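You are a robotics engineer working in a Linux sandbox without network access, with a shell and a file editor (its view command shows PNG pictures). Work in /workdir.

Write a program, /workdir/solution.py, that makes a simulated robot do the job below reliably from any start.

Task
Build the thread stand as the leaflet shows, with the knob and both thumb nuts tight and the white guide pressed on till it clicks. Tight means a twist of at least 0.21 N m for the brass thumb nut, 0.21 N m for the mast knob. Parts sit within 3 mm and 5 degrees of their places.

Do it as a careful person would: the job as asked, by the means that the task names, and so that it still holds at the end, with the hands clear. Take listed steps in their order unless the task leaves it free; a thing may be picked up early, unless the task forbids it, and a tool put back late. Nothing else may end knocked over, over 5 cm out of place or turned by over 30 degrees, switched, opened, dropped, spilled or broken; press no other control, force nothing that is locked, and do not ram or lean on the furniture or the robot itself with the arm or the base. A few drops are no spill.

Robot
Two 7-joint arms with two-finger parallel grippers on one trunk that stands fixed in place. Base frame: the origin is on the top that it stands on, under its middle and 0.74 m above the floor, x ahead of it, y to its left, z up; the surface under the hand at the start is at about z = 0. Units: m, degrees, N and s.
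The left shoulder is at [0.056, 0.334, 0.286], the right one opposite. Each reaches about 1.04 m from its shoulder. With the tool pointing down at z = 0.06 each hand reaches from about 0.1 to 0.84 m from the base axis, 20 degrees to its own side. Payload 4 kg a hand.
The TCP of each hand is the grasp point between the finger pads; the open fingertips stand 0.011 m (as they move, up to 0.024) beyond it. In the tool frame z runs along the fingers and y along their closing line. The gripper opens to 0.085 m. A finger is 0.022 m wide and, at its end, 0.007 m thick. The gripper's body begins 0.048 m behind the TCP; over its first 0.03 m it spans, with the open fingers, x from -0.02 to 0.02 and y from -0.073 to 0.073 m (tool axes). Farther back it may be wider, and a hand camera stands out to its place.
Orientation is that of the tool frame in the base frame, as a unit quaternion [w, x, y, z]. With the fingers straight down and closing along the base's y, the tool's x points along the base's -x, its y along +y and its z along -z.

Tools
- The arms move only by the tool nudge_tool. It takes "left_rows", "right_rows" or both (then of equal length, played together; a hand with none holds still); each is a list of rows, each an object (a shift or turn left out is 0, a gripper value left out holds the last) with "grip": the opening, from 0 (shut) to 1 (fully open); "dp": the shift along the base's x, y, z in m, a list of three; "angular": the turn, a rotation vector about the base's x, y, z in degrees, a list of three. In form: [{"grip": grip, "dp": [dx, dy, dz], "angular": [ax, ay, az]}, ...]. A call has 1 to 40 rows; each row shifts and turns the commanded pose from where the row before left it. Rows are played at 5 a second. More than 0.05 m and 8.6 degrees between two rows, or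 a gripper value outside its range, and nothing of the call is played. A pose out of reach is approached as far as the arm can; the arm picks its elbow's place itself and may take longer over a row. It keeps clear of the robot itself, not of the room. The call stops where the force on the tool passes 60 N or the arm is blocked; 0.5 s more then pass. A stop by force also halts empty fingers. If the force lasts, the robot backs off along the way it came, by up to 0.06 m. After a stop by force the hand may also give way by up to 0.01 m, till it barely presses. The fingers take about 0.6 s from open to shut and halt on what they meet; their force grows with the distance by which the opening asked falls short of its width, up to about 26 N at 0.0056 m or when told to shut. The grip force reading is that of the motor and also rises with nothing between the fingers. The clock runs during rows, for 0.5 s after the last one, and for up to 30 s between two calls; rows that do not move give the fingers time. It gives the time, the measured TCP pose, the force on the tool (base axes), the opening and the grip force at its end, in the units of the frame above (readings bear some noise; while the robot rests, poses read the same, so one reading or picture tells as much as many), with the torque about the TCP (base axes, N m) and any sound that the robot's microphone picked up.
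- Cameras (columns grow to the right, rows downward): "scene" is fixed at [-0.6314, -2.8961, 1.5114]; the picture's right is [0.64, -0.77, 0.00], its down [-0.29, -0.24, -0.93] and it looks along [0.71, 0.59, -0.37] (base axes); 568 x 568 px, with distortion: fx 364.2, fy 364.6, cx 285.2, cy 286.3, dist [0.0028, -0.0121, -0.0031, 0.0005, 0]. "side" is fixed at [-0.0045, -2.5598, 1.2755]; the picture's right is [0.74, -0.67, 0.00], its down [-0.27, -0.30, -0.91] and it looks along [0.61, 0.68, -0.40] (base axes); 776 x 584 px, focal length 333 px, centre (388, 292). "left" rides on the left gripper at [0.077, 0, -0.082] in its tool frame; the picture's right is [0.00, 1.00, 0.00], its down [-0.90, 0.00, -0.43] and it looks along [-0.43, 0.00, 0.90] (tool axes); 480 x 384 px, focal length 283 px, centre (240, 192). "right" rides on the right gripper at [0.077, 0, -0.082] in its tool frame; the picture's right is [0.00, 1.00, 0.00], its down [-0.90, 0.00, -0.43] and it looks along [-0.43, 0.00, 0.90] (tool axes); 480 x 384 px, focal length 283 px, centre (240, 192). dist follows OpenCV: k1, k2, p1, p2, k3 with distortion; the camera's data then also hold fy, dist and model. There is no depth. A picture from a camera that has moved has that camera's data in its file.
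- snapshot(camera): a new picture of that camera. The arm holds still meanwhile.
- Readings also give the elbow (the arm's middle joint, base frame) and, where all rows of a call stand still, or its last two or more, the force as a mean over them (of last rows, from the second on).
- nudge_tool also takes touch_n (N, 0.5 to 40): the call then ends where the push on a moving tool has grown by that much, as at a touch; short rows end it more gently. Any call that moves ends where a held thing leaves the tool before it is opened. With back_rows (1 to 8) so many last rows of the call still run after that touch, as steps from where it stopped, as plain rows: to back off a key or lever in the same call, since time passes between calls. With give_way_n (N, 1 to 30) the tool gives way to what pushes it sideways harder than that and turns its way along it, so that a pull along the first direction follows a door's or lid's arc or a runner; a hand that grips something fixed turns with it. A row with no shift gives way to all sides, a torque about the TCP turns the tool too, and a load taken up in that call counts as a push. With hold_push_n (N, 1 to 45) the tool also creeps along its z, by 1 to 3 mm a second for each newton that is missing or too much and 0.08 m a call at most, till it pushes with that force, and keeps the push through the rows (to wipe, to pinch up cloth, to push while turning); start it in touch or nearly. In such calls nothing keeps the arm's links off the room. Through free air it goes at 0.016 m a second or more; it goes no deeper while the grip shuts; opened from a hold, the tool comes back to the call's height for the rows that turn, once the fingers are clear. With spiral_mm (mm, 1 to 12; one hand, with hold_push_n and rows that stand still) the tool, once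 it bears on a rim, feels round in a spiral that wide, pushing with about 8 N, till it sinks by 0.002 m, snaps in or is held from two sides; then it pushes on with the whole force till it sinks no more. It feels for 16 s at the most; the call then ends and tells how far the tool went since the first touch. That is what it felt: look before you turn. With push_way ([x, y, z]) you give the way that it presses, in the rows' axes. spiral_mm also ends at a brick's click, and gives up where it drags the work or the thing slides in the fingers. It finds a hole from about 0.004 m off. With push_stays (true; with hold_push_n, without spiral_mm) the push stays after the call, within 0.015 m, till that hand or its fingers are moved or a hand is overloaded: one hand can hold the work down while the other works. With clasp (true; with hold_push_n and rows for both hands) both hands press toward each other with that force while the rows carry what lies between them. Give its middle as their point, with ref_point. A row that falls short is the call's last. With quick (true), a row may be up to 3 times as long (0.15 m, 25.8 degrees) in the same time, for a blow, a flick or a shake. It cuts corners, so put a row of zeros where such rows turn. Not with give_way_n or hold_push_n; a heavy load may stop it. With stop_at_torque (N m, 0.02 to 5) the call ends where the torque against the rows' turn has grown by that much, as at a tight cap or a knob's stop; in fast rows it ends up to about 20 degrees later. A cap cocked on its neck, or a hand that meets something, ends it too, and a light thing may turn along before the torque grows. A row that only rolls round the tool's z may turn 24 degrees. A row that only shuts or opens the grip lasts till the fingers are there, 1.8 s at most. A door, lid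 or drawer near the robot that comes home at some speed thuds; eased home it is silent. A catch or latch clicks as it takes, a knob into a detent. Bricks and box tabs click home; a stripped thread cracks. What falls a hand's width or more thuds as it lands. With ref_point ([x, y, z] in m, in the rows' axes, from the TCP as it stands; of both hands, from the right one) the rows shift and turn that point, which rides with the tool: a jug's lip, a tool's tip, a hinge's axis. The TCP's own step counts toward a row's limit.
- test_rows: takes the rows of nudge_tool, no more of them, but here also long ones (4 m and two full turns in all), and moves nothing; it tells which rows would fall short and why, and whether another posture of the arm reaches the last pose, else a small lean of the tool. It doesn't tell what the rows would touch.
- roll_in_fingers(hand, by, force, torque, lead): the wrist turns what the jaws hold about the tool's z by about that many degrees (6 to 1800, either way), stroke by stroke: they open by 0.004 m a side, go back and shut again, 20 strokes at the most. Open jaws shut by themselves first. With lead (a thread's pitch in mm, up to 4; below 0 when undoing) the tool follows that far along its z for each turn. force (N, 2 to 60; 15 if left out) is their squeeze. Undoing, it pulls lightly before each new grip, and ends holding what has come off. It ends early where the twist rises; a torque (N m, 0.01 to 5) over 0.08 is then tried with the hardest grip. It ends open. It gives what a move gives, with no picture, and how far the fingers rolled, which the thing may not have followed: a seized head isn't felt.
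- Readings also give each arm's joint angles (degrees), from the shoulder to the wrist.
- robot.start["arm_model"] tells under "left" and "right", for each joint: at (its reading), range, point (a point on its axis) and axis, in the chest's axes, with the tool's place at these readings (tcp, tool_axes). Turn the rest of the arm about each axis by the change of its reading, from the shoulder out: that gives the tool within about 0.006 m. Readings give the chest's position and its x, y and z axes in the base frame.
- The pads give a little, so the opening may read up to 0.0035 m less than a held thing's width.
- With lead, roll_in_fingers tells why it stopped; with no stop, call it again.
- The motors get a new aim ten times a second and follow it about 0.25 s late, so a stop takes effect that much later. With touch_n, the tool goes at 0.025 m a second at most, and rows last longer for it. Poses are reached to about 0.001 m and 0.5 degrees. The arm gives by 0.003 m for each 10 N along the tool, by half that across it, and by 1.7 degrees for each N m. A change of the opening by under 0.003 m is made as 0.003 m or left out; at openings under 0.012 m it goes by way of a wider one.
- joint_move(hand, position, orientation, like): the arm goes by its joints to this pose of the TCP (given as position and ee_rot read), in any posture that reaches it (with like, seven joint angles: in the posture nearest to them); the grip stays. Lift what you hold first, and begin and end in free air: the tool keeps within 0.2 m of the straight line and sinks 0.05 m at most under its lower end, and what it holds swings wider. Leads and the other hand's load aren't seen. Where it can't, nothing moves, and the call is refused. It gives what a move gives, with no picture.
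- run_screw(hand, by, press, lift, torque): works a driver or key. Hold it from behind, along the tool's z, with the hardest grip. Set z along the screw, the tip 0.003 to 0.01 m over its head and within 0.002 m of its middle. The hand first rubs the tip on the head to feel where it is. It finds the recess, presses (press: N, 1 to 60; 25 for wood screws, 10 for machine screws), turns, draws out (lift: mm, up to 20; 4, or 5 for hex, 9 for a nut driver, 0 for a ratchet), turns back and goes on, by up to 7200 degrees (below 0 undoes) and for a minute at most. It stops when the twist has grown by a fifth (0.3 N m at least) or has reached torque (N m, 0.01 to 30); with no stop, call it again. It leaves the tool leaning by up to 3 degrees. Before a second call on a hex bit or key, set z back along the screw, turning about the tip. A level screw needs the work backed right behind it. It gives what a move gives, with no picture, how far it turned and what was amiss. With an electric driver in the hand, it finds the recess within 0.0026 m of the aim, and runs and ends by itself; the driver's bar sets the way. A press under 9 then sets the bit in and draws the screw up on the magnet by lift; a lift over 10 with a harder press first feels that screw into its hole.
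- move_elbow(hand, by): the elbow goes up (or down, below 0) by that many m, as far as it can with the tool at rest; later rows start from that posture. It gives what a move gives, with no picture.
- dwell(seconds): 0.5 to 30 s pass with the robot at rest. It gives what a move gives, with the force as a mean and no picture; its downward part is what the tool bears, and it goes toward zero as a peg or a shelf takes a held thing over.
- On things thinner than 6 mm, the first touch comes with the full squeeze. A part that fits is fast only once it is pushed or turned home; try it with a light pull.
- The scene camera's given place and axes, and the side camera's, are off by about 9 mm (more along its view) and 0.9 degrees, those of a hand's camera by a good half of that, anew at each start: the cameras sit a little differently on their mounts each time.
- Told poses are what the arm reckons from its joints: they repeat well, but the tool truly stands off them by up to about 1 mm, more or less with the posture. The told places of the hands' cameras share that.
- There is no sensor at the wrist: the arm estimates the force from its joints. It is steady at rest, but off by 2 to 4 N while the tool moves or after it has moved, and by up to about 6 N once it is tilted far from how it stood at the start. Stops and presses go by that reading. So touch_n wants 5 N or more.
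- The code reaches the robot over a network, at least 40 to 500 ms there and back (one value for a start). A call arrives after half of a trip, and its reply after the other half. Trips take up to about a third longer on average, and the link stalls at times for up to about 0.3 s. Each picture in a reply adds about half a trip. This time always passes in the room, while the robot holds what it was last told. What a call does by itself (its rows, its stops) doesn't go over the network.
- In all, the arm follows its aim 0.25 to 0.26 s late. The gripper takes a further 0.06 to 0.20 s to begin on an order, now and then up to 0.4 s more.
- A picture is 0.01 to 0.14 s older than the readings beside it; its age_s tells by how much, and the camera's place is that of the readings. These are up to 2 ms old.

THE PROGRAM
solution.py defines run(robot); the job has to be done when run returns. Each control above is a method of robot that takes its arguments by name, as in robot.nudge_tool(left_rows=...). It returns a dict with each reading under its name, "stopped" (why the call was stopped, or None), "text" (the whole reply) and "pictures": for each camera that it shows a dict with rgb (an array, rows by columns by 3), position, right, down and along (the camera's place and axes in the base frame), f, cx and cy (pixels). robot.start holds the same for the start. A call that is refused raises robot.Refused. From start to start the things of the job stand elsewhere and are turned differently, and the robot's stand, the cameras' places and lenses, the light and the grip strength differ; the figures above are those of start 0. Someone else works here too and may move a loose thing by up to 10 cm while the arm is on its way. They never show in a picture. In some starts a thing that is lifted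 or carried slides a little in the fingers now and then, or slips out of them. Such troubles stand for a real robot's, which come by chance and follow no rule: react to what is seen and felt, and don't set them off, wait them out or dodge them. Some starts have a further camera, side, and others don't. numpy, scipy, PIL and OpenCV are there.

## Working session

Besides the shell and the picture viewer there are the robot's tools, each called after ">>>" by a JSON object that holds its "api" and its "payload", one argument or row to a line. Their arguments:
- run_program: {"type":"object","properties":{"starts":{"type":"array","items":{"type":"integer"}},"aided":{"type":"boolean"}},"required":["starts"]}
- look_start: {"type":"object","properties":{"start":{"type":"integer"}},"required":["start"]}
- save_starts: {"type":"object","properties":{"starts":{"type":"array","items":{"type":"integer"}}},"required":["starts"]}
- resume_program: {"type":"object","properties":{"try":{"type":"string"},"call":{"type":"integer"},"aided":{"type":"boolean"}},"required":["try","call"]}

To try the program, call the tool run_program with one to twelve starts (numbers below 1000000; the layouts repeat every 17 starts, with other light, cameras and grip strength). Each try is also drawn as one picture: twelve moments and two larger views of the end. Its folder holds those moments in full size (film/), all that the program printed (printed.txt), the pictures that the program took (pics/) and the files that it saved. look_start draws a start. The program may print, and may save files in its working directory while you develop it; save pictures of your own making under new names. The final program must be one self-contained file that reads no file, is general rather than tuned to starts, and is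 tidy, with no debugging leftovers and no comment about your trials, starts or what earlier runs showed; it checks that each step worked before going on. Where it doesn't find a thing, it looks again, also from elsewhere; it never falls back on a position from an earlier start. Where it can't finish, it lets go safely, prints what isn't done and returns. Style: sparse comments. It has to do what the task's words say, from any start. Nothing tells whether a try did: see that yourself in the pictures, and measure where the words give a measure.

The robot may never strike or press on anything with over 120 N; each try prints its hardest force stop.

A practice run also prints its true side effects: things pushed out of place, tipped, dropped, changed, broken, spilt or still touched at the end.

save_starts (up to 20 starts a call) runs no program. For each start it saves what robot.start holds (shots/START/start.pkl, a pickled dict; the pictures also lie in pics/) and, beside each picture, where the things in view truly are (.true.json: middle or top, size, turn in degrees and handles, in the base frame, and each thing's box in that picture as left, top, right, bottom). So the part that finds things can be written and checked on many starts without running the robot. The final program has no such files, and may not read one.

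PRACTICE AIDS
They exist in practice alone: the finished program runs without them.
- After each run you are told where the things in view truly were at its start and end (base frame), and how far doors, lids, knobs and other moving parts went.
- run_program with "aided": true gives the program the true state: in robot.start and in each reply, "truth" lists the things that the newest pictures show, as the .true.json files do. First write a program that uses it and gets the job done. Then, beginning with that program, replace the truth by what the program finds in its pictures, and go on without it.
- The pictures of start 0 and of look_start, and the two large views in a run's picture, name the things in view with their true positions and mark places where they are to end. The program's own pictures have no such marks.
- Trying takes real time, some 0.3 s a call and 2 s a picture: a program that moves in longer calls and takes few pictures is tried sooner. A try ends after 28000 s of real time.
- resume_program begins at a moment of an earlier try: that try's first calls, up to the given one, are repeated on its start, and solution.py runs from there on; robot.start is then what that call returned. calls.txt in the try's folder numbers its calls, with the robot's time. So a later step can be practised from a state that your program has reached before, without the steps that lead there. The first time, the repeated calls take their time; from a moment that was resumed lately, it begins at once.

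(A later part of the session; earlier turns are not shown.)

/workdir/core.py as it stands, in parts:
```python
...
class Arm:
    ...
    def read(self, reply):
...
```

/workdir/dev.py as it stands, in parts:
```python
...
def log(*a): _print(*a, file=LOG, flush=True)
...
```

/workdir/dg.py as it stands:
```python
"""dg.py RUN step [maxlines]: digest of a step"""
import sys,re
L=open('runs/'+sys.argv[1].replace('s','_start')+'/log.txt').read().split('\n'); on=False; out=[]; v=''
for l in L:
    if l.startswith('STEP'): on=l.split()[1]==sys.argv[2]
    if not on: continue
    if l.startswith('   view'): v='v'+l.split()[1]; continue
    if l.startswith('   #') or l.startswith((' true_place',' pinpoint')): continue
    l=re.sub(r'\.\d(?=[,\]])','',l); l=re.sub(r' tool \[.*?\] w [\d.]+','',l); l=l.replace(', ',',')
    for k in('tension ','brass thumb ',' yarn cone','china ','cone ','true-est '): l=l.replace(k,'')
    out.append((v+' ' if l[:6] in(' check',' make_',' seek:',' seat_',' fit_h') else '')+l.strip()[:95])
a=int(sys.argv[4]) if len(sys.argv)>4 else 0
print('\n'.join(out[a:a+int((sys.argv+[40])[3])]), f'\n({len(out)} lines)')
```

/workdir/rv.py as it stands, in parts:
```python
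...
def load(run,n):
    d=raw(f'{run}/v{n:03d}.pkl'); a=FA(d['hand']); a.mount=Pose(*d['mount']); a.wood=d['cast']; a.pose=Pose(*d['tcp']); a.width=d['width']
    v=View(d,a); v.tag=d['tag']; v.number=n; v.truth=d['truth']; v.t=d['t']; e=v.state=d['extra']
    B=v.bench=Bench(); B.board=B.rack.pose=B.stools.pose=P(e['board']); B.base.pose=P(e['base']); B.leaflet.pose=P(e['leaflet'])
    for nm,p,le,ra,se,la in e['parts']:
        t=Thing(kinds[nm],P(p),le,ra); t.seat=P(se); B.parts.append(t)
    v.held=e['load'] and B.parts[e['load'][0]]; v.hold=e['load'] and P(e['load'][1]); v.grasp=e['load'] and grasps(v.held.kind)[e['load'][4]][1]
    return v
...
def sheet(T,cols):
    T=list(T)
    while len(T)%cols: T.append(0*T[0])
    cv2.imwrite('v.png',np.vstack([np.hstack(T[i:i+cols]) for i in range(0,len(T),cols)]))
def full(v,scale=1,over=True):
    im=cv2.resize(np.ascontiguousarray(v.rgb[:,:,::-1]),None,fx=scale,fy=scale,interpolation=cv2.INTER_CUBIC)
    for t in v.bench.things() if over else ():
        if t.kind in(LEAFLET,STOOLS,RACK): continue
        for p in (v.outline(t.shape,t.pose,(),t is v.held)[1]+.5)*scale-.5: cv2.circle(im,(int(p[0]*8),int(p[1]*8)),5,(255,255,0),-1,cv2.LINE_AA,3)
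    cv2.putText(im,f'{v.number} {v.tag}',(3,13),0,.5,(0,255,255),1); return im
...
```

>>> {"api": "run_program", "payload": {
  "starts": [90,97,92,76,77,78,79,82,83,84],
  "aided": true
}}

```text
start 90: the program ran to its end; ended at 1247 s after 339 calls; force stops 0; side effects: none; picture: runs/030_start90/film.png
truly, at the start (base frame, m): cone holder middle [0.117, -0.227, 0.027], turned -125.0 degrees; cork pad middle [0.239, 0.018, 0.014], turned 59.0 degrees; tension disc middle [0.351, -0.005, 0.021], turned 45.0 degrees; tension disc middle [0.308, -0.049, 0.021], turned 45.0 degrees; purple yarn cone middle [0.102, -0.099, 0.065], turned 87.0 degrees; tension spring middle [0.267, -0.09, 0.028], turned 45.0 degrees; cork pad middle [0.833, 0.332, 0.01], turned 164.0 degrees; tension disc middle [0.571, 0.214, 0.021], turned 45.0 degrees; cone holder middle [0.79, 0.163, 0.027], turned 10.0 degrees; tension disc middle [0.614, 0.258, 0.021], turned 45.0 degrees; tension spring middle [0.655, 0.299, 0.028], turned 45.0 degrees; green mast middle [0.272, -0.194, 0.075], turned 45.0 degrees; orange yarn cone middle [0.693, 0.106, 0.056], turned -59.0 degrees; silver mast middle [0.76, 0.293, 0.079], turned 45.0 degrees; guide arm middle [0.525, 0.041, 0.022], turned 45.0 degrees; china guide middle [0.305, 0.137, 0.018], turned 158.0 degrees
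truly, at the end (base frame, m): cone holder middle [0.369, 0.103, 0.06], turned -43.0 degrees; cork pad middle [0.369, 0.104, 0.028], turned 49.0 degrees; tension disc middle [0.351, -0.005, 0.021], turned 45.0 degrees; tension disc middle [0.308, -0.049, 0.021], turned 45.0 degrees; purple yarn cone middle [0.369, 0.103, 0.089], turned 108.0 degrees; tension spring middle [0.267, -0.09, 0.028], turned 45.0 degrees; cork pad middle [0.462, 0.196, 0.028], turned -159.0 degrees; tension disc middle [0.571, 0.214, 0.021], turned 45.0 degrees; cone holder middle [0.462, 0.197, 0.06], turned -43.0 degrees; tension disc middle [0.614, 0.258, 0.021], turned 45.0 degrees; green mast middle [0.416, 0.15, 0.092], turned 45.0 degrees; orange yarn cone middle [0.462, 0.197, 0.089], turned -31.0 degrees; silver mast middle [0.416, 0.15, 0.206], turned -45.0 degrees; guide arm middle [0.447, 0.124, 0.028], turned 44.0 degrees; china guide middle [0.305, 0.141, 0.018], turned 87.0 degrees; mast knob middle [0.496, 0.274, 0.021], turned -134.0 degrees
Stopped: the guide arm could not be fitted. Not done:

start 97: the program ran to its end; ended at 1127 s after 426 calls; force stops 0; side effects: none; picture: runs/030_start97/film.png
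truly, at the start (base frame, m): cone holder middle [0.117, -0.178, 0.019], turned -56.0 degrees; purple yarn cone middle [0.246, 0.0, 0.065], turned 1.0 degrees; cork pad middle [0.741, 0.443, 0.005], turned 0.0 degrees; tension disc middle [0.571, 0.214, 0.021], turned 45.0 degrees; cone holder middle [0.81, 0.276, 0.036], turned 178.0 degrees; tension disc middle [0.614, 0.258, 0.021], turned 45.0 degrees; tension spring middle [0.655, 0.299, 0.028], turned 45.0 degrees; green mast middle [0.272, -0.194, 0.075], turned 45.0 degrees; orange yarn cone middle [0.468, 0.525, 0.056], turned -173.0 degrees; silver mast middle [0.76, 0.293, 0.079], turned 45.0 degrees; guide arm middle [0.525, 0.041, 0.022], turned 45.0 degrees; mast knob middle [0.494, 0.294, 0.021], turned -33.0 degrees; brass thumb nut middle [0.538, -0.054, 0.007], turned 100.0 degrees; thread stand leaflet middle [0.288, 0.308, 0.133], turned 46.0 degrees; thread stand base middle [0.438, 0.127, 0.054], turned 45.0 degrees
truly, at the end (base frame, m): cone holder middle [0.37, 0.103, 0.06], turned -101.0 degrees; tension disc middle [0.308, -0.049, 0.021], turned 45.0 degrees; purple yarn cone middle [0.37, 0.103, 0.089], turned 22.0 degrees; tension spring middle [0.267, -0.09, 0.028], turned 45.0 degrees; cork pad middle [0.462, 0.196, 0.028], turned -57.0 degrees; tension disc middle [0.571, 0.214, 0.021], turned 45.0 degrees; cone holder middle [0.462, 0.196, 0.06], turned 129.0 degrees; tension disc middle [0.615, 0.258, 0.021], turned 45.0 degrees; tension spring middle [0.656, 0.299, 0.028], turned 45.0 degrees; green mast middle [0.416, 0.15, 0.092], turned -45.0 degrees; orange yarn cone middle [0.462, 0.196, 0.089], turned 106.0 degrees; silver mast middle [0.416, 0.15, 0.206], turned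 45.0 degrees; guide arm middle [0.506, 0.067, 0.014], turned 45.0 degrees; china guide middle [0.338, 0.167, 0.018], turned -137.0 degrees; mast knob middle [0.494, 0.294, 0.021], turned -33.0 degrees; brass thumb nut middle [0.294, -0.123, 0.016], turned -173.0 degrees
truly, parts that move: brown carton left bottom flap turns from 90 (shut) to 0 (open) degrees: 0 at the start, 0 to 0 on the way, 0 at the end; brown carton front bottom flap turns from 90 (shut) to 0 (open) degrees: 0 at the start, 0 to 0 on the way, 0 at the end; brown carton back bottom flap turns from 90 (shut) to 0 (open) degrees: 0 at the start, 0 to 0 on the way, 0 at the end
Stopped: the guide arm could not be fitted. Not done:

start 92: the program ran to its end; ended at 925 s after 363 calls; force stops 0; side effects: none; picture: runs/030_start92/film.png
truly, at the start (base frame, m): cork pad middle [0.352, -0.147, 0.014], turned -85.0 degrees; purple yarn cone middle [0.154, -0.189, 0.061], turned -55.0 degrees; cork pad middle [0.742, 0.131, 0.005], turned -102.0 degrees; tension disc middle [0.571, 0.214, 0.021], turned 45.0 degrees; cone holder middle [0.768, 0.405, 0.027], turned -62.0 degrees; tension disc middle [0.614, 0.258, 0.021], turned 45.0 degrees; tension spring middle [0.655, 0.299, 0.028], turned 45.0 degrees; green mast middle [0.272, -0.194, 0.075], turned 45.0 degrees; orange yarn cone middle [0.641, 0.508, 0.061], turned -83.0 degrees; silver mast middle [0.76, 0.293, 0.079], turned 45.0 degrees; guide arm middle [0.525, 0.041, 0.022], turned 45.0 degrees; mast knob middle [0.52, 0.279, 0.021], turned 45.0 degrees; brass thumb nut middle [0.568, 0.357, 0.016], turned -118.0 degrees; thread stand leaflet middle [0.311, 0.338, 0.133], turned 44.0 degrees; thread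 stand base middle [0.438, 0.127, 0.054], turned 45.0 degrees; thread stand board middle [0.453, 0.113, 0.015], turned 45.0 degrees
truly, at the end (base frame, m): cork pad middle [0.37, 0.103, 0.028], turned -85.0 degrees; tension disc middle [0.351, -0.005, 0.021], turned 45.0 degrees; tension disc middle [0.308, -0.049, 0.021], turned 45.0 degrees; purple yarn cone middle [0.368, 0.104, 0.089], turned 30.0 degrees; tension spring middle [0.267, -0.09, 0.028], turned 45.0 degrees; cork pad middle [0.462, 0.196, 0.028], turned -103.0 degrees; tension disc middle [0.571, 0.214, 0.021], turned 45.0 degrees; cone holder middle [0.463, 0.197, 0.06], turned -58.0 degrees; green mast middle [0.416, 0.15, 0.092], turned -47.0 degrees; orange yarn cone middle [0.463, 0.197, 0.089], turned -130.0 degrees; silver mast middle [0.416, 0.15, 0.206], turned 45.0 degrees; guide arm middle [0.416, 0.15, 0.262], turned 45.0 degrees; china guide middle [0.326, 0.036, 0.018], turned 93.0 degrees; mast knob middle [0.416, 0.15, 0.279], turned 22.0 degrees; brass thumb nut middle [0.232, -0.156, 0.016], turned -68.0 degrees; brass thumb nut middle [0.568, 0.357, 0.016], turned -118.0 degrees
truly, parts that move: brown carton back bottom flap turns from 90 (shut) to 0 (open) degrees: 0 at the start, 0 to 0 on the way, 0 at the end; brown carton left bottom flap turns from 90 (shut) to 0 (open) degrees: 0 at the start, 0 to 0 on the way, 0 at the end
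The thread stand is built.

start 76: the program ran to its end; ended at 1476 s after 485 calls; force stops 0; side effects: none; picture: runs/030_start76/film.png
truly, at the start (base frame, m): cork pad middle [0.404, -0.183, 0.014], turned 111.0 degrees; tension disc middle [0.387, -0.04, 0.021], turned 45.0 degrees; tension disc middle [0.343, -0.084, 0.021], turned 45.0 degrees; purple yarn cone middle [0.129, -0.209, 0.056], turned -39.0 degrees; cork pad middle [0.599, 0.282, 0.014], turned 42.0 degrees; tension disc middle [0.606, 0.179, 0.021], turned 45.0 degrees; cone holder middle [0.564, 0.376, 0.032], turned -60.0 degrees; tension disc middle [0.65, 0.223, 0.021], turned 45.0 degrees; tension spring middle [0.691, 0.264, 0.028], turned 45.0 degrees; green mast middle [0.308, -0.23, 0.075], turned 45.0 degrees; orange yarn cone middle [0.634, 0.455, 0.061], turned -70.0 degrees; silver mast middle [0.795, 0.258, 0.079], turned 45.0 degrees; guide arm middle [0.56, 0.006, 0.022], turned 45.0 degrees; china guide middle [0.458, -0.074, 0.018], turned 171.0 degrees; mast knob middle [0.518, 0.241, 0.021], turned 85.0 degrees; brass thumb nut middle [0.686, -0.018, 0.007], turned 31.0 degrees
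truly, at the end (base frame, m): cork pad middle [0.405, 0.068, 0.028], turned 173.0 degrees; tension disc middle [0.416, -0.048, 0.011], turned 110.0 degrees; tension disc middle [0.354, -0.11, 0.011], turned 3.0 degrees; purple yarn cone middle [0.405, 0.068, 0.089], turned -38.0 degrees; tension spring middle [0.302, -0.125, 0.028], turned 45.0 degrees; tension disc middle [0.606, 0.179, 0.021], turned 45.0 degrees; tension disc middle [0.65, 0.223, 0.021], turned 45.0 degrees; tension spring middle [0.691, 0.264, 0.028], turned 45.0 degrees; green mast middle [0.451, 0.115, 0.092], turned -135.0 degrees; orange yarn cone middle [0.497, 0.16, 0.089], turned -154.0 degrees; silver mast middle [0.451, 0.115, 0.206], turned 45.0 degrees; guide arm middle [0.54, 0.025, 0.019], turned 45.0 degrees; china guide middle [0.459, -0.075, 0.018], turned 166.0 degrees; mast knob middle [0.518, 0.241, 0.021], turned 85.0 degrees; brass thumb nut middle [0.263, -0.164, 0.016], turned 45.0 degrees; brass thumb nut middle [0.686, -0.018, 0.007], turned 31.0 degrees
truly, parts that move: brown carton back bottom flap turns from 90 (shut) to 0 (open) degrees: 0 at the start, 0 to 0 on the way, 0 at the end; brown carton left bottom flap turns from 90 (shut) to 0 (open) degrees: 0 at the start, 0 to 0 on the way, 0 at the end
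Stopped: the guide arm could not be fitted. Not done:

start 77: the program ran to its end; ended at 1236 s after 447 calls; force stops 0; side effects: none; picture: runs/030_start77/film.png
truly, at the start (base frame, m): cone holder middle [0.392, -0.081, 0.036], turned -164.0 degrees; cork pad middle [0.201, -0.189, 0.005], turned -159.0 degrees; tension disc middle [0.387, 0.03, 0.021], turned 45.0 degrees; purple yarn cone middle [0.15, -0.034, 0.065], turned -133.0 degrees; cork pad middle [0.745, 0.146, 0.005], turned -13.0 degrees; tension disc middle [0.606, 0.25, 0.021], turned 45.0 degrees; cone holder middle [0.691, 0.257, 0.036], turned 129.0 degrees; tension disc middle [0.65, 0.293, 0.021], turned 45.0 degrees; tension spring middle [0.691, 0.334, 0.028], turned 45.0 degrees; green mast middle [0.308, -0.159, 0.075], turned 45.0 degrees; orange yarn cone middle [0.504, 0.506, 0.056], turned 52.0 degrees; silver mast middle [0.795, 0.329, 0.079], turned 45.0 degrees; guide arm middle [0.56, 0.076, 0.022], turned 45.0 degrees; china guide middle [0.353, 0.183, 0.018], turned 74.0 degrees; mast knob middle [0.547, 0.337, 0.021], turned -75.0 degrees; brass thumb nut middle [0.872, 0.354, 0.007], turned 103.0 degrees
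truly, at the end (base frame, m): cone holder middle [0.405, 0.138, 0.06], turned -165.0 degrees; cork pad middle [0.498, 0.231, 0.028], turned -146.0 degrees; tension disc middle [0.387, 0.03, 0.021], turned 45.0 degrees; purple yarn cone middle [0.405, 0.139, 0.089], turned 158.0 degrees; tension spring middle [0.302, -0.055, 0.028], turned 45.0 degrees; cork pad middle [0.405, 0.139, 0.028], turned -59.0 degrees; tension disc middle [0.606, 0.25, 0.021], turned 45.0 degrees; cone holder middle [0.497, 0.231, 0.06], turned 118.0 degrees; tension disc middle [0.65, 0.293, 0.021], turned 45.0 degrees; tension spring middle [0.691, 0.334, 0.028], turned 45.0 degrees; green mast middle [0.452, 0.185, 0.092], turned -135.0 degrees; orange yarn cone middle [0.497, 0.231, 0.089], turned 3.0 degrees; silver mast middle [0.452, 0.185, 0.206], turned -134.0 degrees; guide arm middle [0.542, 0.103, 0.014], turned 45.0 degrees; china guide middle [0.349, 0.184, 0.018], turned 169.0 degrees; mast knob middle [0.547, 0.337, 0.021], turned -75.0 degrees
truly, parts that move: brown carton left bottom flap turns from 90 (shut) to 0 (open) degrees: 0 at the start, 0 to 0 on the way, 0 at the end; brown carton back bottom flap turns from 90 (shut) to 0 (open) degrees: 0 at the start, 0 to 0 on the way, 0 at the end
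Stopped: the guide arm could not be fitted. Not done:

start 78: the program ran to its end; ended at 617 s after 248 calls; force stops 0; side effects: none; picture: runs/030_start78/film.png
truly, at the start (base frame, m): cone holder middle [0.272, -0.067, 0.036], turned -135.0 degrees; cork pad middle [0.39, -0.182, 0.014], turned 18.0 degrees; tension disc middle [0.387, -0.04, 0.021], turned 45.0 degrees; tension disc middle [0.343, -0.084, 0.021], turned 45.0 degrees; purple yarn cone middle [0.172, -0.084, 0.065], turned -98.0 degrees; cork pad middle [0.742, 0.064, 0.005], turned 66.0 degrees; tension disc middle [0.606, 0.179, 0.021], turned 45.0 degrees; cone holder middle [0.679, -0.017, 0.027], turned 79.0 degrees; tension disc middle [0.65, 0.223, 0.021], turned 45.0 degrees; tension spring middle [0.691, 0.264, 0.028], turned 45.0 degrees; green mast middle [0.308, -0.23, 0.075], turned 45.0 degrees; orange yarn cone middle [0.588, 0.367, 0.065], turned 27.0 degrees; silver mast middle [0.795, 0.258, 0.079], turned 45.0 degrees; guide arm middle [0.56, 0.006, 0.022], turned 45.0 degrees; mast knob middle [0.653, 0.093, 0.021], turned 94.0 degrees; brass thumb nut middle [0.847, 0.184, 0.007], turned 80.0 degrees
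truly, at the end (base frame, m): cone holder middle [0.405, 0.068, 0.06], turned -167.0 degrees; cork pad middle [0.404, 0.068, 0.028], turned 68.0 degrees; tension disc middle [0.387, -0.04, 0.021], turned 45.0 degrees; tension disc middle [0.343, -0.084, 0.021], turned 45.0 degrees; purple yarn cone middle [0.405, 0.069, 0.089], turned -137.0 degrees; tension spring middle [0.302, -0.125, 0.028], turned 45.0 degrees; cork pad middle [0.498, 0.161, 0.028], turned 34.0 degrees; tension disc middle [0.606, 0.179, 0.021], turned 45.0 degrees; tension disc middle [0.65, 0.223, 0.021], turned 45.0 degrees; green mast middle [0.451, 0.115, 0.092], turned 135.0 degrees; orange yarn cone middle [0.498, 0.161, 0.089], turned 27.0 degrees; silver mast middle [0.597, 0.089, 0.018], turned 90.0 degrees; guide arm middle [0.56, 0.006, 0.022], turned 45.0 degrees; china guide middle [0.322, 0.047, 0.018], turned 55.0 degrees; mast knob middle [0.653, 0.093, 0.021], turned 94.0 degrees
truly, parts that move: brown carton back bottom flap turns from 90 (shut) to 0 (open) degrees: 0 at the start, 0 to 0 on the way, 0 at the end; brown carton left bottom flap turns from 90 (shut) to 0 (open) degrees: 0 at the start, 0 to 0 on the way, 0 at the end
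Stopped: the silver mast could not be fitted. Not done:

start 79: the program ran to its end; ended at 1617 s after 502 calls; force stops 0; side effects: none; picture: runs/030_start79/film.png
truly, at the start (base frame, m): cone holder middle [0.363, -0.215, 0.036], turned 122.0 degrees; cork pad middle [0.282, -0.296, 0.012], turned -137.0 degrees; tension disc middle [0.387, -0.04, 0.021], turned 45.0 degrees; tension disc middle [0.343, -0.084, 0.021], turned 45.0 degrees; purple yarn cone middle [0.154, -0.2, 0.06], turned 56.0 degrees; cork pad middle [0.63, -0.049, 0.005], turned 58.0 degrees; tension disc middle [0.606, 0.179, 0.021], turned 45.0 degrees; cone holder middle [0.672, 0.483, 0.027], turned 68.0 degrees; tension disc middle [0.65, 0.223, 0.021], turned 45.0 degrees; tension spring middle [0.691, 0.264, 0.028], turned 45.0 degrees; green mast middle [0.308, -0.23, 0.075], turned 45.0 degrees; orange yarn cone middle [0.766, 0.325, 0.065], turned -76.0 degrees; silver mast middle [0.795, 0.258, 0.079], turned 45.0 degrees; guide arm middle [0.56, 0.006, 0.022], turned 45.0 degrees; china guide middle [0.314, 0.064, 0.018], turned -93.0 degrees; mast knob middle [0.676, 0.117, 0.021], turned 20.0 degrees
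truly, at the end (base frame, m): tension disc middle [0.343, -0.084, 0.021], turned 45.0 degrees; purple yarn cone middle [0.404, 0.069, 0.089], turned 142.0 degrees; tension spring middle [0.302, -0.125, 0.028], turned 45.0 degrees; cork pad middle [0.405, 0.068, 0.028], turned 50.0 degrees; tension disc middle [0.606, 0.179, 0.021], turned 45.0 degrees; tension disc middle [0.65, 0.223, 0.021], turned 45.0 degrees; tension spring middle [0.691, 0.264, 0.028], turned 45.0 degrees; green mast middle [0.451, 0.115, 0.092], turned -135.0 degrees; orange yarn cone middle [0.498, 0.161, 0.089], turned -166.0 degrees; silver mast middle [0.451, 0.115, 0.206], turned -45.0 degrees; guide arm middle [0.533, 0.031, 0.02], turned 45.0 degrees; china guide middle [0.313, 0.06, 0.018], turned -105.0 degrees; mast knob middle [0.722, 0.056, 0.012], turned 50.0 degrees; brass thumb nut middle [0.686, 0.182, 0.016], turned -159.0 degrees; thread stand leaflet middle [0.316, 0.291, 0.133], turned 49.0 degrees
truly, parts that move: brown carton back bottom flap turns from 90 (shut) to 0 (open) degrees: 0 at the start, 0 to 0 on the way, 0 at the end; brown carton left bottom flap turns from 90 (shut) to 0 (open) degrees: 0 at the start, 0 to 0 on the way, 0 at the end
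Stopped: the guide arm could not be fitted. Not done:

start 82: the program ran to its end; ended at 1199 s after 453 calls; force stops 0; side effects: none; picture: runs/030_start82/film.png
truly, at the start (base frame, m): cone holder middle [0.181, -0.148, 0.027], turned -25.0 degrees; cork pad middle [0.382, -0.144, 0.014], turned -88.0 degrees; tension disc middle [0.387, 0.03, 0.021], turned 45.0 degrees; purple yarn cone middle [0.189, -0.005, 0.065], turned -158.0 degrees; cork pad middle [0.655, 0.031, 0.005], turned -109.0 degrees; tension disc middle [0.606, 0.25, 0.021], turned 45.0 degrees; cone holder middle [0.61, 0.33, 0.036], turned -169.0 degrees; tension disc middle [0.65, 0.293, 0.021], turned 45.0 degrees; tension spring middle [0.691, 0.334, 0.028], turned 45.0 degrees; green mast middle [0.308, -0.159, 0.075], turned 45.0 degrees; orange yarn cone middle [0.88, 0.319, 0.061], turned 137.0 degrees; silver mast middle [0.795, 0.329, 0.079], turned 45.0 degrees; guide arm middle [0.56, 0.076, 0.022], turned 45.0 degrees; china guide middle [0.362, 0.191, 0.018], turned -77.0 degrees; mast knob middle [0.52, 0.323, 0.021], turned 130.0 degrees; brass thumb nut middle [0.733, 0.45, 0.016], turned 97.0 degrees
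truly, at the end (base frame, m): cone holder middle [0.498, 0.231, 0.06], turned -1.0 degrees; cork pad middle [0.498, 0.232, 0.028], turned -10.0 degrees; tension disc middle [0.387, 0.03, 0.021], turned 45.0 degrees; tension disc middle [0.343, -0.014, 0.021], turned 45.0 degrees; purple yarn cone middle [0.404, 0.138, 0.089], turned -125.0 degrees; tension spring middle [0.302, -0.055, 0.028], turned 45.0 degrees; cork pad middle [0.404, 0.138, 0.028], turned -47.0 degrees; tension disc middle [0.606, 0.249, 0.021], turned 45.0 degrees; tension disc middle [0.65, 0.293, 0.021], turned 45.0 degrees; tension spring middle [0.691, 0.334, 0.028], turned 45.0 degrees; green mast middle [0.451, 0.185, 0.092], turned 135.0 degrees; orange yarn cone middle [0.498, 0.232, 0.089], turned -144.0 degrees; silver mast middle [0.451, 0.186, 0.206], turned 135.0 degrees; guide arm middle [0.515, 0.075, 0.014], turned 45.0 degrees; mast knob middle [0.52, 0.323, 0.021], turned 130.0 degrees; brass thumb nut middle [0.246, -0.122, 0.016], turned -17.0 degrees
truly, parts that move: brown carton back bottom flap turns from 90 (shut) to 0 (open) degrees: 0 at the start, 0 to 0 on the way, 0 at the end; brown carton left bottom flap turns from 90 (shut) to 0 (open) degrees: 0 at the start, 0 to 0 on the way, 0 at the end
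Stopped: the guide arm could not be fitted. Not done:

start 83: the program ran to its end; ended at 607 s after 263 calls; force stops 0; side effects: none; picture: runs/030_start83/film.png
truly, at the start (base frame, m): cone holder middle [0.262, -0.078, 0.036], turned 48.0 degrees; cork pad middle [0.39, -0.162, 0.014], turned -116.0 degrees; tension disc middle [0.387, -0.04, 0.021], turned 45.0 degrees; tension disc middle [0.343, -0.084, 0.021], turned 45.0 degrees; purple yarn cone middle [0.106, -0.191, 0.056], turned -85.0 degrees; cork pad middle [0.557, -0.132, 0.005], turned -110.0 degrees; tension disc middle [0.606, 0.179, 0.021], turned 45.0 degrees; cone holder middle [0.607, 0.332, 0.036], turned -115.0 degrees; tension disc middle [0.65, 0.223, 0.021], turned 45.0 degrees; tension spring middle [0.691, 0.264, 0.028], turned 45.0 degrees; green mast middle [0.308, -0.23, 0.075], turned 45.0 degrees; orange yarn cone middle [0.809, 0.103, 0.056], turned -38.0 degrees; silver mast middle [0.795, 0.258, 0.079], turned 45.0 degrees; guide arm middle [0.56, 0.006, 0.022], turned 45.0 degrees; china guide middle [0.333, 0.039, 0.018], turned 39.0 degrees; mast knob middle [0.676, 0.124, 0.021], turned 87.0 degrees
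truly, at the end (base frame, m): cork pad middle [0.405, 0.068, 0.028], turned -125.0 degrees; tension disc middle [0.387, -0.04, 0.021], turned 45.0 degrees; tension disc middle [0.343, -0.084, 0.021], turned 45.0 degrees; purple yarn cone middle [0.405, 0.068, 0.089], turned -35.0 degrees; tension spring middle [0.302, -0.125, 0.028], turned 45.0 degrees; cork pad middle [0.498, 0.161, 0.028], turned -110.0 degrees; tension disc middle [0.606, 0.179, 0.021], turned 45.0 degrees; tension disc middle [0.65, 0.223, 0.021], turned 45.0 degrees; green mast middle [0.451, 0.114, 0.092], turned 45.0 degrees; orange yarn cone middle [0.497, 0.161, 0.089], turned 2.0 degrees; silver mast middle [0.563, 0.119, 0.092], turned 50.0 degrees; guide arm middle [0.56, 0.006, 0.022], turned 45.0 degrees; china guide middle [0.331, 0.041, 0.018], turned 131.0 degrees; mast knob middle [0.676, 0.124, 0.021], turned 87.0 degrees; brass thumb nut middle [0.278, -0.197, 0.016], turned 4.0 degrees
truly, parts that move: brown carton left bottom flap turns from 90 (shut) to 0 (open) degrees: 0 at the start, 0 to 0 on the way, 0 at the end; brown carton back bottom flap turns from 90 (shut) to 0 (open) degrees: 0 at the start, 0 to 0 on the way, 0 at the end
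Stopped: the silver mast could not be fitted. Not done:

start 84: the program ran to its end; ended at 3399 s after 1083 calls; force stops 0; side effects: none; picture: runs/030_start84/film.png
truly, at the start (base frame, m): cone holder middle [0.152, -0.173, 0.015], turned 129.0 degrees; cork pad middle [0.423, -0.11, 0.014], turned 109.0 degrees; purple yarn cone middle [0.214, -0.278, 0.024], turned 128.0 degrees; cork pad middle [0.54, -0.079, 0.005], turned -30.0 degrees; tension disc middle [0.606, 0.25, 0.021], turned 45.0 degrees; cone holder middle [0.572, 0.397, 0.036], turned -52.0 degrees; tension disc middle [0.65, 0.293, 0.021], turned 45.0 degrees; green mast middle [0.308, -0.159, 0.075], turned 45.0 degrees; orange yarn cone middle [0.699, 0.408, 0.065], turned -42.0 degrees; silver mast middle [0.795, 0.329, 0.079], turned 45.0 degrees; china guide middle [0.429, 0.269, 0.018], turned -141.0 degrees; mast knob middle [0.531, 0.301, 0.021], turned -103.0 degrees; brass thumb nut middle [0.83, 0.404, 0.007], turned -110.0 degrees; thread stand leaflet middle [0.266, 0.292, 0.133], turned 44.0 degrees; thread stand base middle [0.474, 0.163, 0.054], turned 45.0 degrees; thread stand board middle [0.488, 0.148, 0.015], turned 45.0 degrees
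truly, at the end (base frame, m): cone holder middle [0.498, 0.232, 0.06], turned 9.0 degrees; cork pad middle [0.405, 0.138, 0.028], turned 159.0 degrees; tension disc middle [0.387, 0.03, 0.021], turned 45.0 degrees; tension disc middle [0.343, -0.013, 0.021], turned 45.0 degrees; purple yarn cone middle [0.406, 0.139, 0.089], turned 80.0 degrees; tension spring middle [0.302, -0.055, 0.028], turned 45.0 degrees; cork pad middle [0.498, 0.231, 0.028], turned 53.0 degrees; tension disc middle [0.606, 0.25, 0.021], turned 45.0 degrees; green mast middle [0.451, 0.185, 0.092], turned -46.0 degrees; orange yarn cone middle [0.498, 0.232, 0.089], turned -102.0 degrees; silver mast middle [0.451, 0.185, 0.206], turned 44.0 degrees; guide arm middle [0.54, 0.1, 0.014], turned 45.0 degrees; china guide middle [0.427, 0.272, 0.018], turned 125.0 degrees; brass thumb nut middle [0.274, -0.106, 0.016], turned 176.0 degrees; thread stand leaflet middle [0.266, 0.292, 0.133], turned 44.0 degrees
truly, parts that move: brown carton back bottom flap turns from 90 (shut) to 0 (open) degrees: 0 at the start, 0 to 0 on the way, 0 at the end; brown carton left bottom flap turns from 90 (shut) to 0 (open) degrees: 0 at the start, 0 to 0 on the way, 0 at the end
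Stopped: the guide arm could not be fitted. Not done:
```

```bash
cd /workdir; for s in 90 97 77 82; do echo == $s; python3 dg.py 030s$s 8 16 3 | grep -v follow_base; done
```

```text
== 90
DROP guide arm 10 [4,-23,264]
!! the guide arm slipped out
v91 seek: guide arm [3,-25,18] t1 s0.53
v92 check: True guide arm [4,-26,18] t2 s0.58 | [0,-0,0] t0
v95 make_out: False at [3,-25,18] guide arm [4,-26,18] t2 s0.58 | [0,-0,0] t0 (16s)
plan: none (5s)
plan: none (4s)
plan: none (4s)
plan: none (4s)
plan_rescue: none (18s)
!! no room for the left fingertips
v97 check: True guide arm [4,-26,18] t1 s0.64 | [-0,-0,0] t0
plan: none (4s)
plan: none (4s) 
(100 lines)
== 97
DROP guide arm 6 [3,-86,185]
!! the guide arm slipped out
v83 seek: guide arm [4,-90,16] t6 s0.51 (8s)
v84 check: False guide arm [4,-88,8] t3 s0.61L | [-0,0,-3] t0
v85 check: False guide arm [-0,-88,17] t6 s0.51L | [3,4,-12] t0
v86 check: False guide arm [4,-87,5] t1 s0.68 | [0,0,-0] t0
v87 check: True guide arm [4,-87,5] t0 s0.67 | [0,0,-0] t0
plan: none (2s)
plan: none (2s)
plan: none (2s)
plan: none (2s)
plan_rescue: none (8s)
!! the guide arm lay where it could not be taken
v89 seek: guide arm [4,-86,5] t0 s0.68 
(113 lines)
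== 77
DROP guide arm 5 [4,-96,169]
!! the guide arm slipped out
v93 make_out: True at [4,-96,41] guide arm [6,-81,13] t58 s0.48 | [0,-0,-1] t122 (17s)
v93 seek: guide arm [6,-81,13] t58 s0.48 (24s)
v94 check: True guide arm [7,-81,13] t58 s0.48LR | [0,-0,-1] t122
plan: none
plan: none
plan: none
plan: none
plan_rescue: none (7s)
!! the guide arm lay where it could not be taken
v102 make_out: True at [7,-106,13] guide arm [6,-97,11] t135 s0.52 | [1,0,-0] t45 (17s)
v102 seek: guide arm [6,-97,11] t135 s0.52 (23s)
v103 check: True guide arm [6,-98,11] t135 s0.52LR | [1,0,-0] t45 
(115 lines)
== 82
DROP guide arm 7 [-80,-55,159]
!! the guide arm slipped out
v96 seek: guide arm [-81,-100,10] t4 s0.59 (2s)
v97 check: False guide arm [-82,-100,10] t4 s0.64L | [-1,0,-0] t4
v98 check: False guide arm [-82,-100,10] t4 s0.65L | [-0,0,-0] t4
v101 make_out: False at [-82,-100,10] guide arm [-82,-100,10] t4 s0.65 | [-0,0,-0] t4 (15s)
plan: right cost 59 tilt 0 to [0,32,248]
!! the guide arm did not come up
v104 seek: guide arm [-84,-102,9] t5 s0.64
v105 check: False guide arm [-84,-102,10] t6 s0.66L | [0,0,-0] t7
v106 check: False guide arm [-84,-102,10] t6 s0.66L | [0,0,-0] t7
v109 make_out: False at [-84,-102,10] guide arm [-84,-102,10] t6 s0.66 | [0,0,-0] t7 (18s)
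plan: left cost 64 tilt 0 to [0,32,248]
!! the guide arm slipped out 
(104 lines)
```

```bash
cd /workdir && export OMP_NUM_THREADS=1 && cat > t75.py <<'E'
from rv import *
T=[]
for a in sys.argv[3:]:
    r,n=a.split(':'); run='runs/'+r.replace('s','_start')
    if n=='c':
        L=open(run+'/log.txt').read().split('\n')
        for l in L:
            if l.startswith('   view'): k=int(l.split()[1])
            if l.startswith(' check'): n=k
    im=full(load(run,abs(int(n))),float(sys.argv[2]),int(n)<0); cv2.putText(im,r,(3,30),0,.5,(0,255,255),1); T.append(im)
sheet(T,int(sys.argv[1]))
E
python3 t75.py 4 0.62 030s90:c 030s97:c 030s77:94 030s77:c 030s82:98 030s82:c 030s76:c 030s79:c 030s84:c 030s78:c 030s83:c; for s in 76 79 84 82 97 77; do echo == $s; python3 dg.py 030s$s 8 400 | grep '^!!\|^DROP' | sed 's/the guide arm //' | uniq -c | tr -s ' ' | tr '\n' ';' | cut -c1-420; echo; done; for s in 78 83; do echo == $s; python3 dg.py 030s$s 7 24 3 | grep -v 'follow_base\|plan: none'; done
```

```text
== 76
 1 DROP guide arm 7 [3,-68,213]; 1 !! slipped out; 11 !! lay where it could not be taken; 1 !! Stopped: could not be fitted. Not done: guide arm,mast knob;

== 79
 1 !! did not come up; 1 DROP guide arm 6 [3,-78,190]; 1 !! slipped out; 10 !! lay where it could not be taken; 1 !! Stopped: could not be fitted. Not done: guide arm,mast knob;

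== 84
 1 DROP guide arm 5 [3,-95,168]; 1 !! slipped out; 11 !! lay where it could not be taken; 1 !! Stopped: could not be fitted. Not done: guide arm,mast knob;

== 82
 1 DROP guide arm 7 [-80,-55,159]; 1 !! slipped out; 1 !! did not come up; 1 !! slipped out; 9 !! lay where it could not be taken; 1 !! Stopped: could not be fitted. Not done: guide arm,mast knob;

== 97
 1 DROP guide arm 6 [3,-86,185]; 1 !! slipped out; 11 !! lay where it could not be taken; 1 !! Stopped: could not be fitted. Not done: guide arm,mast knob;

== 77
 1 DROP guide arm 5 [4,-96,169]; 1 !! slipped out; 11 !! lay where it could not be taken; 1 !! Stopped: could not be fitted. Not done: guide arm,mast knob;

== 78
DROP silver mast 9 [111,-62,125]
!! the silver mast slipped out
v51 seek: silver mast [346,-110,70] t1 s0.53 (3s)
v52 check: True silver mast [347,-110,70] t2 s0.53R | [-200,-171,-61] t90
plan: left cost 17 tilt 15 to [0,32,127]
!! the silver mast is not where it was
v55 check: True silver mast [347,-110,70] t2 s0.53R | [-201,-171,-61] t90
plan: left cost 22 tilt 15 to [0,32,127]
!! the silver mast is not where it was
v58 check: False silver mast LOST | true [84,-89,9] t90
v61 make_out: False at [347,-110,70] silver mast LOST | true [84,-89,9] t90 (16s)
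v62 seek: silver mast [348,-111,70] t2 s0.57 (4s)
v63 check: True silver mast [347,-111,70] t2 s0.57R | [-201,-170,-61] t90
plan: left cost 21 tilt 15 to [0,32,127]
!! the silver mast is not where it was
v66 check: True silver mast [347,-112,70] t3 s0.57R | [-201,-169,-61] t90
plan: left cost 25 tilt 15 to [0,32,127]
!! the silver mast is not where it was
v69 check: True silver mast [347,-112,70] t3 s0.57R | [-202,-170,-61] t90 
(57 lines)
== 83
DROP silver mast 11 [78,-40,163]
!! the silver mast slipped out
v64 seek: silver mast [347,-111,69] t1 s0.61 (4s)
v65 check: True silver mast [349,-113,69] t2 s0.61R | [-238,-139,13] t0
plan: left cost 18 tilt 15 to [0,32,127]
!! the silver mast is not where it was
v68 check: True silver mast [349,-112,69] t2 s0.61R | [-238,-140,13] t0
plan: left cost 22 tilt 15 to [0,32,127]
!! the silver mast is not where it was
v71 check: True silver mast [349,-111,69] t2 s0.61R | [-237,-141,13] t0
plan: left cost 20 tilt 15 to [0,32,127]
!! the silver mast is not where it was
v74 check: True silver mast [349,-111,69] t1 s0.61R | [-237,-141,13] t0
plan: left cost 25 tilt 15 to [0,32,127]
!! the silver mast is not where it was
v77 check: True silver mast [349,-110,69] t1 s0.61R | [-236,-142,13] t0
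plan: left cost 23 tilt 15 to [0,32,127]
!! the silver mast is not where it was
(54 lines)
```

View /workdir/v.png

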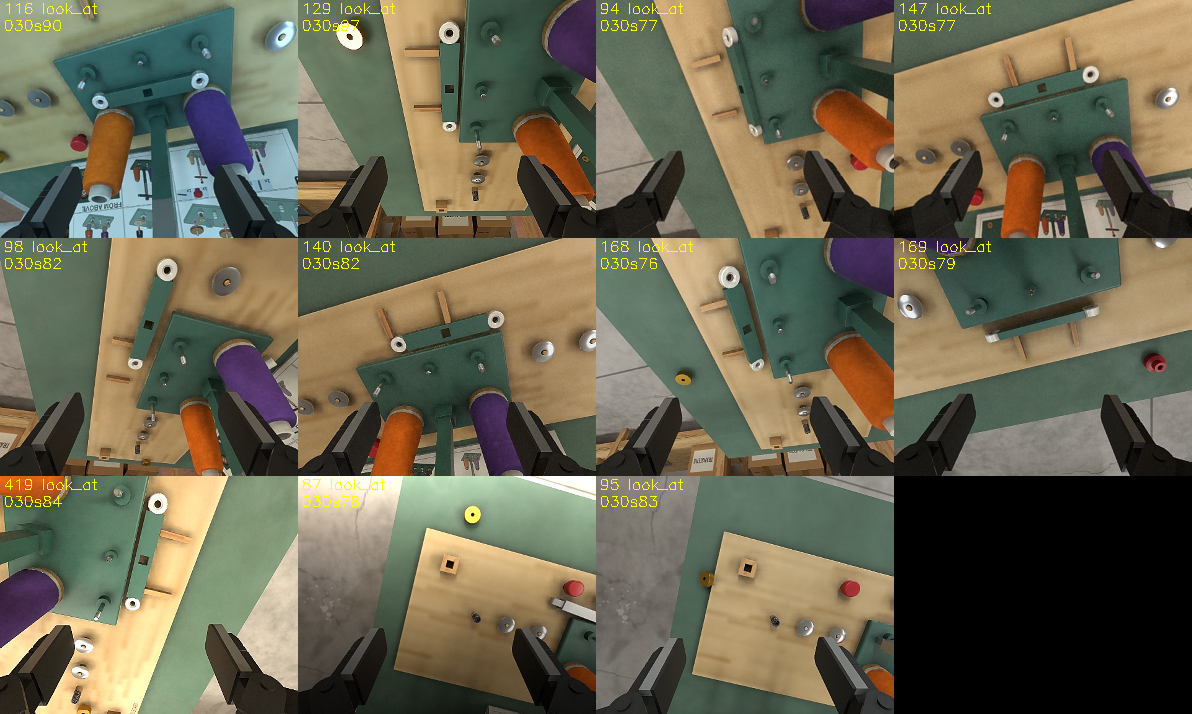

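```bash
cd /workdir && export OMP_NUM_THREADS=1 && awk '/^STEP 8/,0' runs/030_start82/log.txt | grep -A8 "plan: \(right cost 59\|left cost 64\)" | cut -c1-150; for s in 90 97 92 76 77 78 79 82 83 84; do for k in 6 7; do python3 dg.py 030s$s $k 400 | grep '^!!\|^DROP\|seek\|^plan.*cost\|plan_rescue' | sed 's/the [a-z]* mast //; s/ mast//; s/ cost [0-9]*//; s/ to \[.*//; s/([0-9]*s)//; s/plan: //' | tail -n +2 | uniq | tr -s ' ' | tr '\n' ';' | cut -c1-260 | sed "s/^/$s /"; echo; done; done | grep -v '^$'
```

```text
 plan: right cost 59 tilt 0 tool [-40.0, 0.0, 25.7] w 22.0 to [0.0, 32.0, 248.0] 
   #310 t772.0 r20 [-127.2, -98.3, 73.0] F[2.9, 0.9, 0.4] w36.5 J3,7 -20,-14 e0.60  
   view 102 #311 take
 pinpoint: [0.1, -0.2, 0.3] 0.4deg like 0.69 
   #312 t775.2 r12 [-123.1, -98.8, 28.7] F[1.3, 2.0, 0.9] w36.5 J3,7 -19,-14 e0.58 {'touch_n': 9} 
   #313 t776.5 r1 [-123.3, -98.9, 29.0] F[0.2, 1.4, 1.6] w22.0 J3,7 -19,-14 e0.58  
   #314 t778.0 r4 [-123.3, -98.7, 59.0] F[0.0, 1.2, 0.8] w0.0 J3,7 -20,-13 e0.59  {'stopped': 'row 4 (: the held thing left the tool; the commanded po
!! the guide arm did not come up
   #315 t779.2 r1 [-123.4, -98.6, 58.9] F[0.0, 1.2, 0.8] w36.0 J3,7 -20,-13 e0.59  
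--
 plan: left cost 64 tilt 0 tool [40.0, 0.0, 25.7] w 22.0 to [0.0, 32.0, 248.0] 
   #333 t834.9 r0 [-112.9, -86.2, 173.9] F[3.4, 1.2, -0.1] w85.3 J3,7 -19,130 e0.65 {'by': 0.3} {'right hand out': 'row 1'}
   #334 t841.5 r30 [-478.2, -344.7, 291.5] F[2.6, 1.3, 0.6] w85.3 J3,7 26,3 e0.71  
   #335 t847.8 l28 [-129.4, -101.5, 73.0] F[0.7, 0.3, 0.3] w36.8 J3,7 -7,77 e0.61  
   view 110 #336 take
 pinpoint: [0.2, 0.4, -0.1] 0.7deg like 0.67 
   #337 t851.0 l12 [-125.5, -104.3, 28.1] F[1.4, -0.2, 0.2] w36.5 J3,7 -6,75 e0.59 {'touch_n': 9} 
   #338 t852.0 l1 [-125.5, -104.3, 28.0] F[1.4, 0.0, 0.3] w22.0 J3,7 -6,75 e0.59  
   #339 t853.4 l4 [-125.2, -104.8, 58.3] F[0.8, 0.4, -0.6] w22.0 J3,7 -7,76 e0.60  
90 DROP green 9 [-104,-49,130];!! slipped out;v54 seek: green [-73,-15,22] t90 s0.59 ;left tilt 75;left tilt 60;
90 DROP silver 5 [137,0,132];!! slipped out;v71 seek: silver [113,-6,20] t78 s0.57 ;left tilt 90;left tilt 60;
97 DROP green 6 [-185,-84,97];!! slipped out;v56 seek: green [-141,-115,9] t90 s0.60 ;right tilt 60;
97 DROP silver 11 [33,31,226];!! slipped out;v64 seek: silver [-24,-74,22] t92 s0.57 ;left tilt 90;left tilt 60;
92 DROP green 8 [-123,-58,106];!! slipped out;v55 seek: green [-89,-104,13] t90 s0.51 ;plan_rescue: none ;!! lay where it could not be taken;v62 seek: green [-91,-96,9] t90 s0.58 ;plan_rescue: right tilt 90;right tilt 60;
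92 DROP silver 13 [113,-60,144];!! slipped out;v89 seek: silver [128,-67,68] t0 s0.51 ;left tilt 0;
76 DROP green 9 [-106,-58,138];!! slipped out;v45 seek: green [-177,-94,9] t90 s0.60 ;right tilt 60;
76 DROP silver 11 [74,-38,164];!! slipped out;v62 seek: silver [84,-45,82] t0 s0.53 ;left tilt 0;
77 DROP green 11 [-72,-32,157];!! slipped out;v50 seek: green [-94,-113,17] t100 s0.58 ;right tilt 60;
77 DROP silver 8 [116,-57,118];!! slipped out;v71 seek: silver [84,-89,11] t90 s0.50 ;plan_rescue: right tilt 71;left tilt 45;!! slipped out;v79 seek: silver [-205,-120,9] t90 s0.58 ;left tilt 60;
78 DROP green 6 [-175,-89,94];!! slipped out;v43 seek: green [-121,-96,9] t90 s0.56 ;right tilt 60;
78 DROP silver 9 [111,-62,125];!! slipped out;v51 seek: silver [346,-110,70] t1 s0.53 ;left tilt 15;!! is not where it was;left tilt 15;!! is not where it was;v62 seek: silver [348,-111,70] t2 s0.57 ;left tilt 15;!! is not where it was;left tilt 15;!! is not wher
79 DROP green 7 [-149,-79,95];!! slipped out;v54 seek: green [-130,-47,22] t90 s0.50 ;left tilt 90;left tilt 60;
79 DROP silver 10 [196,-93,112];!! slipped out;v72 seek: silver [197,-117,9] t90 s0.54 ;right tilt 60;
82 DROP green 12 [-56,-21,190];!! slipped out;v59 seek: green [-24,26,22] t90 s0.56 ;right tilt 75;right tilt 60;
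82 DROP silver 9 [103,-49,135];!! slipped out;v69 seek: silver [88,-106,9] t90 s0.60 ;left tilt 90;left tilt 0;left tilt 90;left tilt 45;
83 DROP green 9 [-106,-58,138];!! slipped out;v56 seek: green [-117,-67,65] t0 s0.60 ;right tilt 0;
83 DROP silver 11 [78,-40,163];!! slipped out;v64 seek: silver [347,-111,69] t1 s0.61 ;left tilt 15;!! is not where it was;left tilt 15;!! is not where it was;left tilt 15;!! is not where it was;left tilt 15;!! is not where it was;left tilt 15;!! is not where it 
84 DROP green 13 [-40,-9,204];!! slipped out;v93 seek: green [106,5,24] t86 s0.50 ;v115 seek: green [105,5,23] t88 s0.52 ;!! is not to be found;v263 seek: green [-35,66,22] t90 s0.51 ;v282 seek: green [-41,70,58] t122 s0.58 ;v312 seek: green [-114,-7,20] t100 s0.
84 DROP silver 6 [165,-81,104];!! slipped out;v334 seek: silver [103,-87,8] t90 s0.63 ;plan_rescue: left tilt 91;left tilt 45;
```

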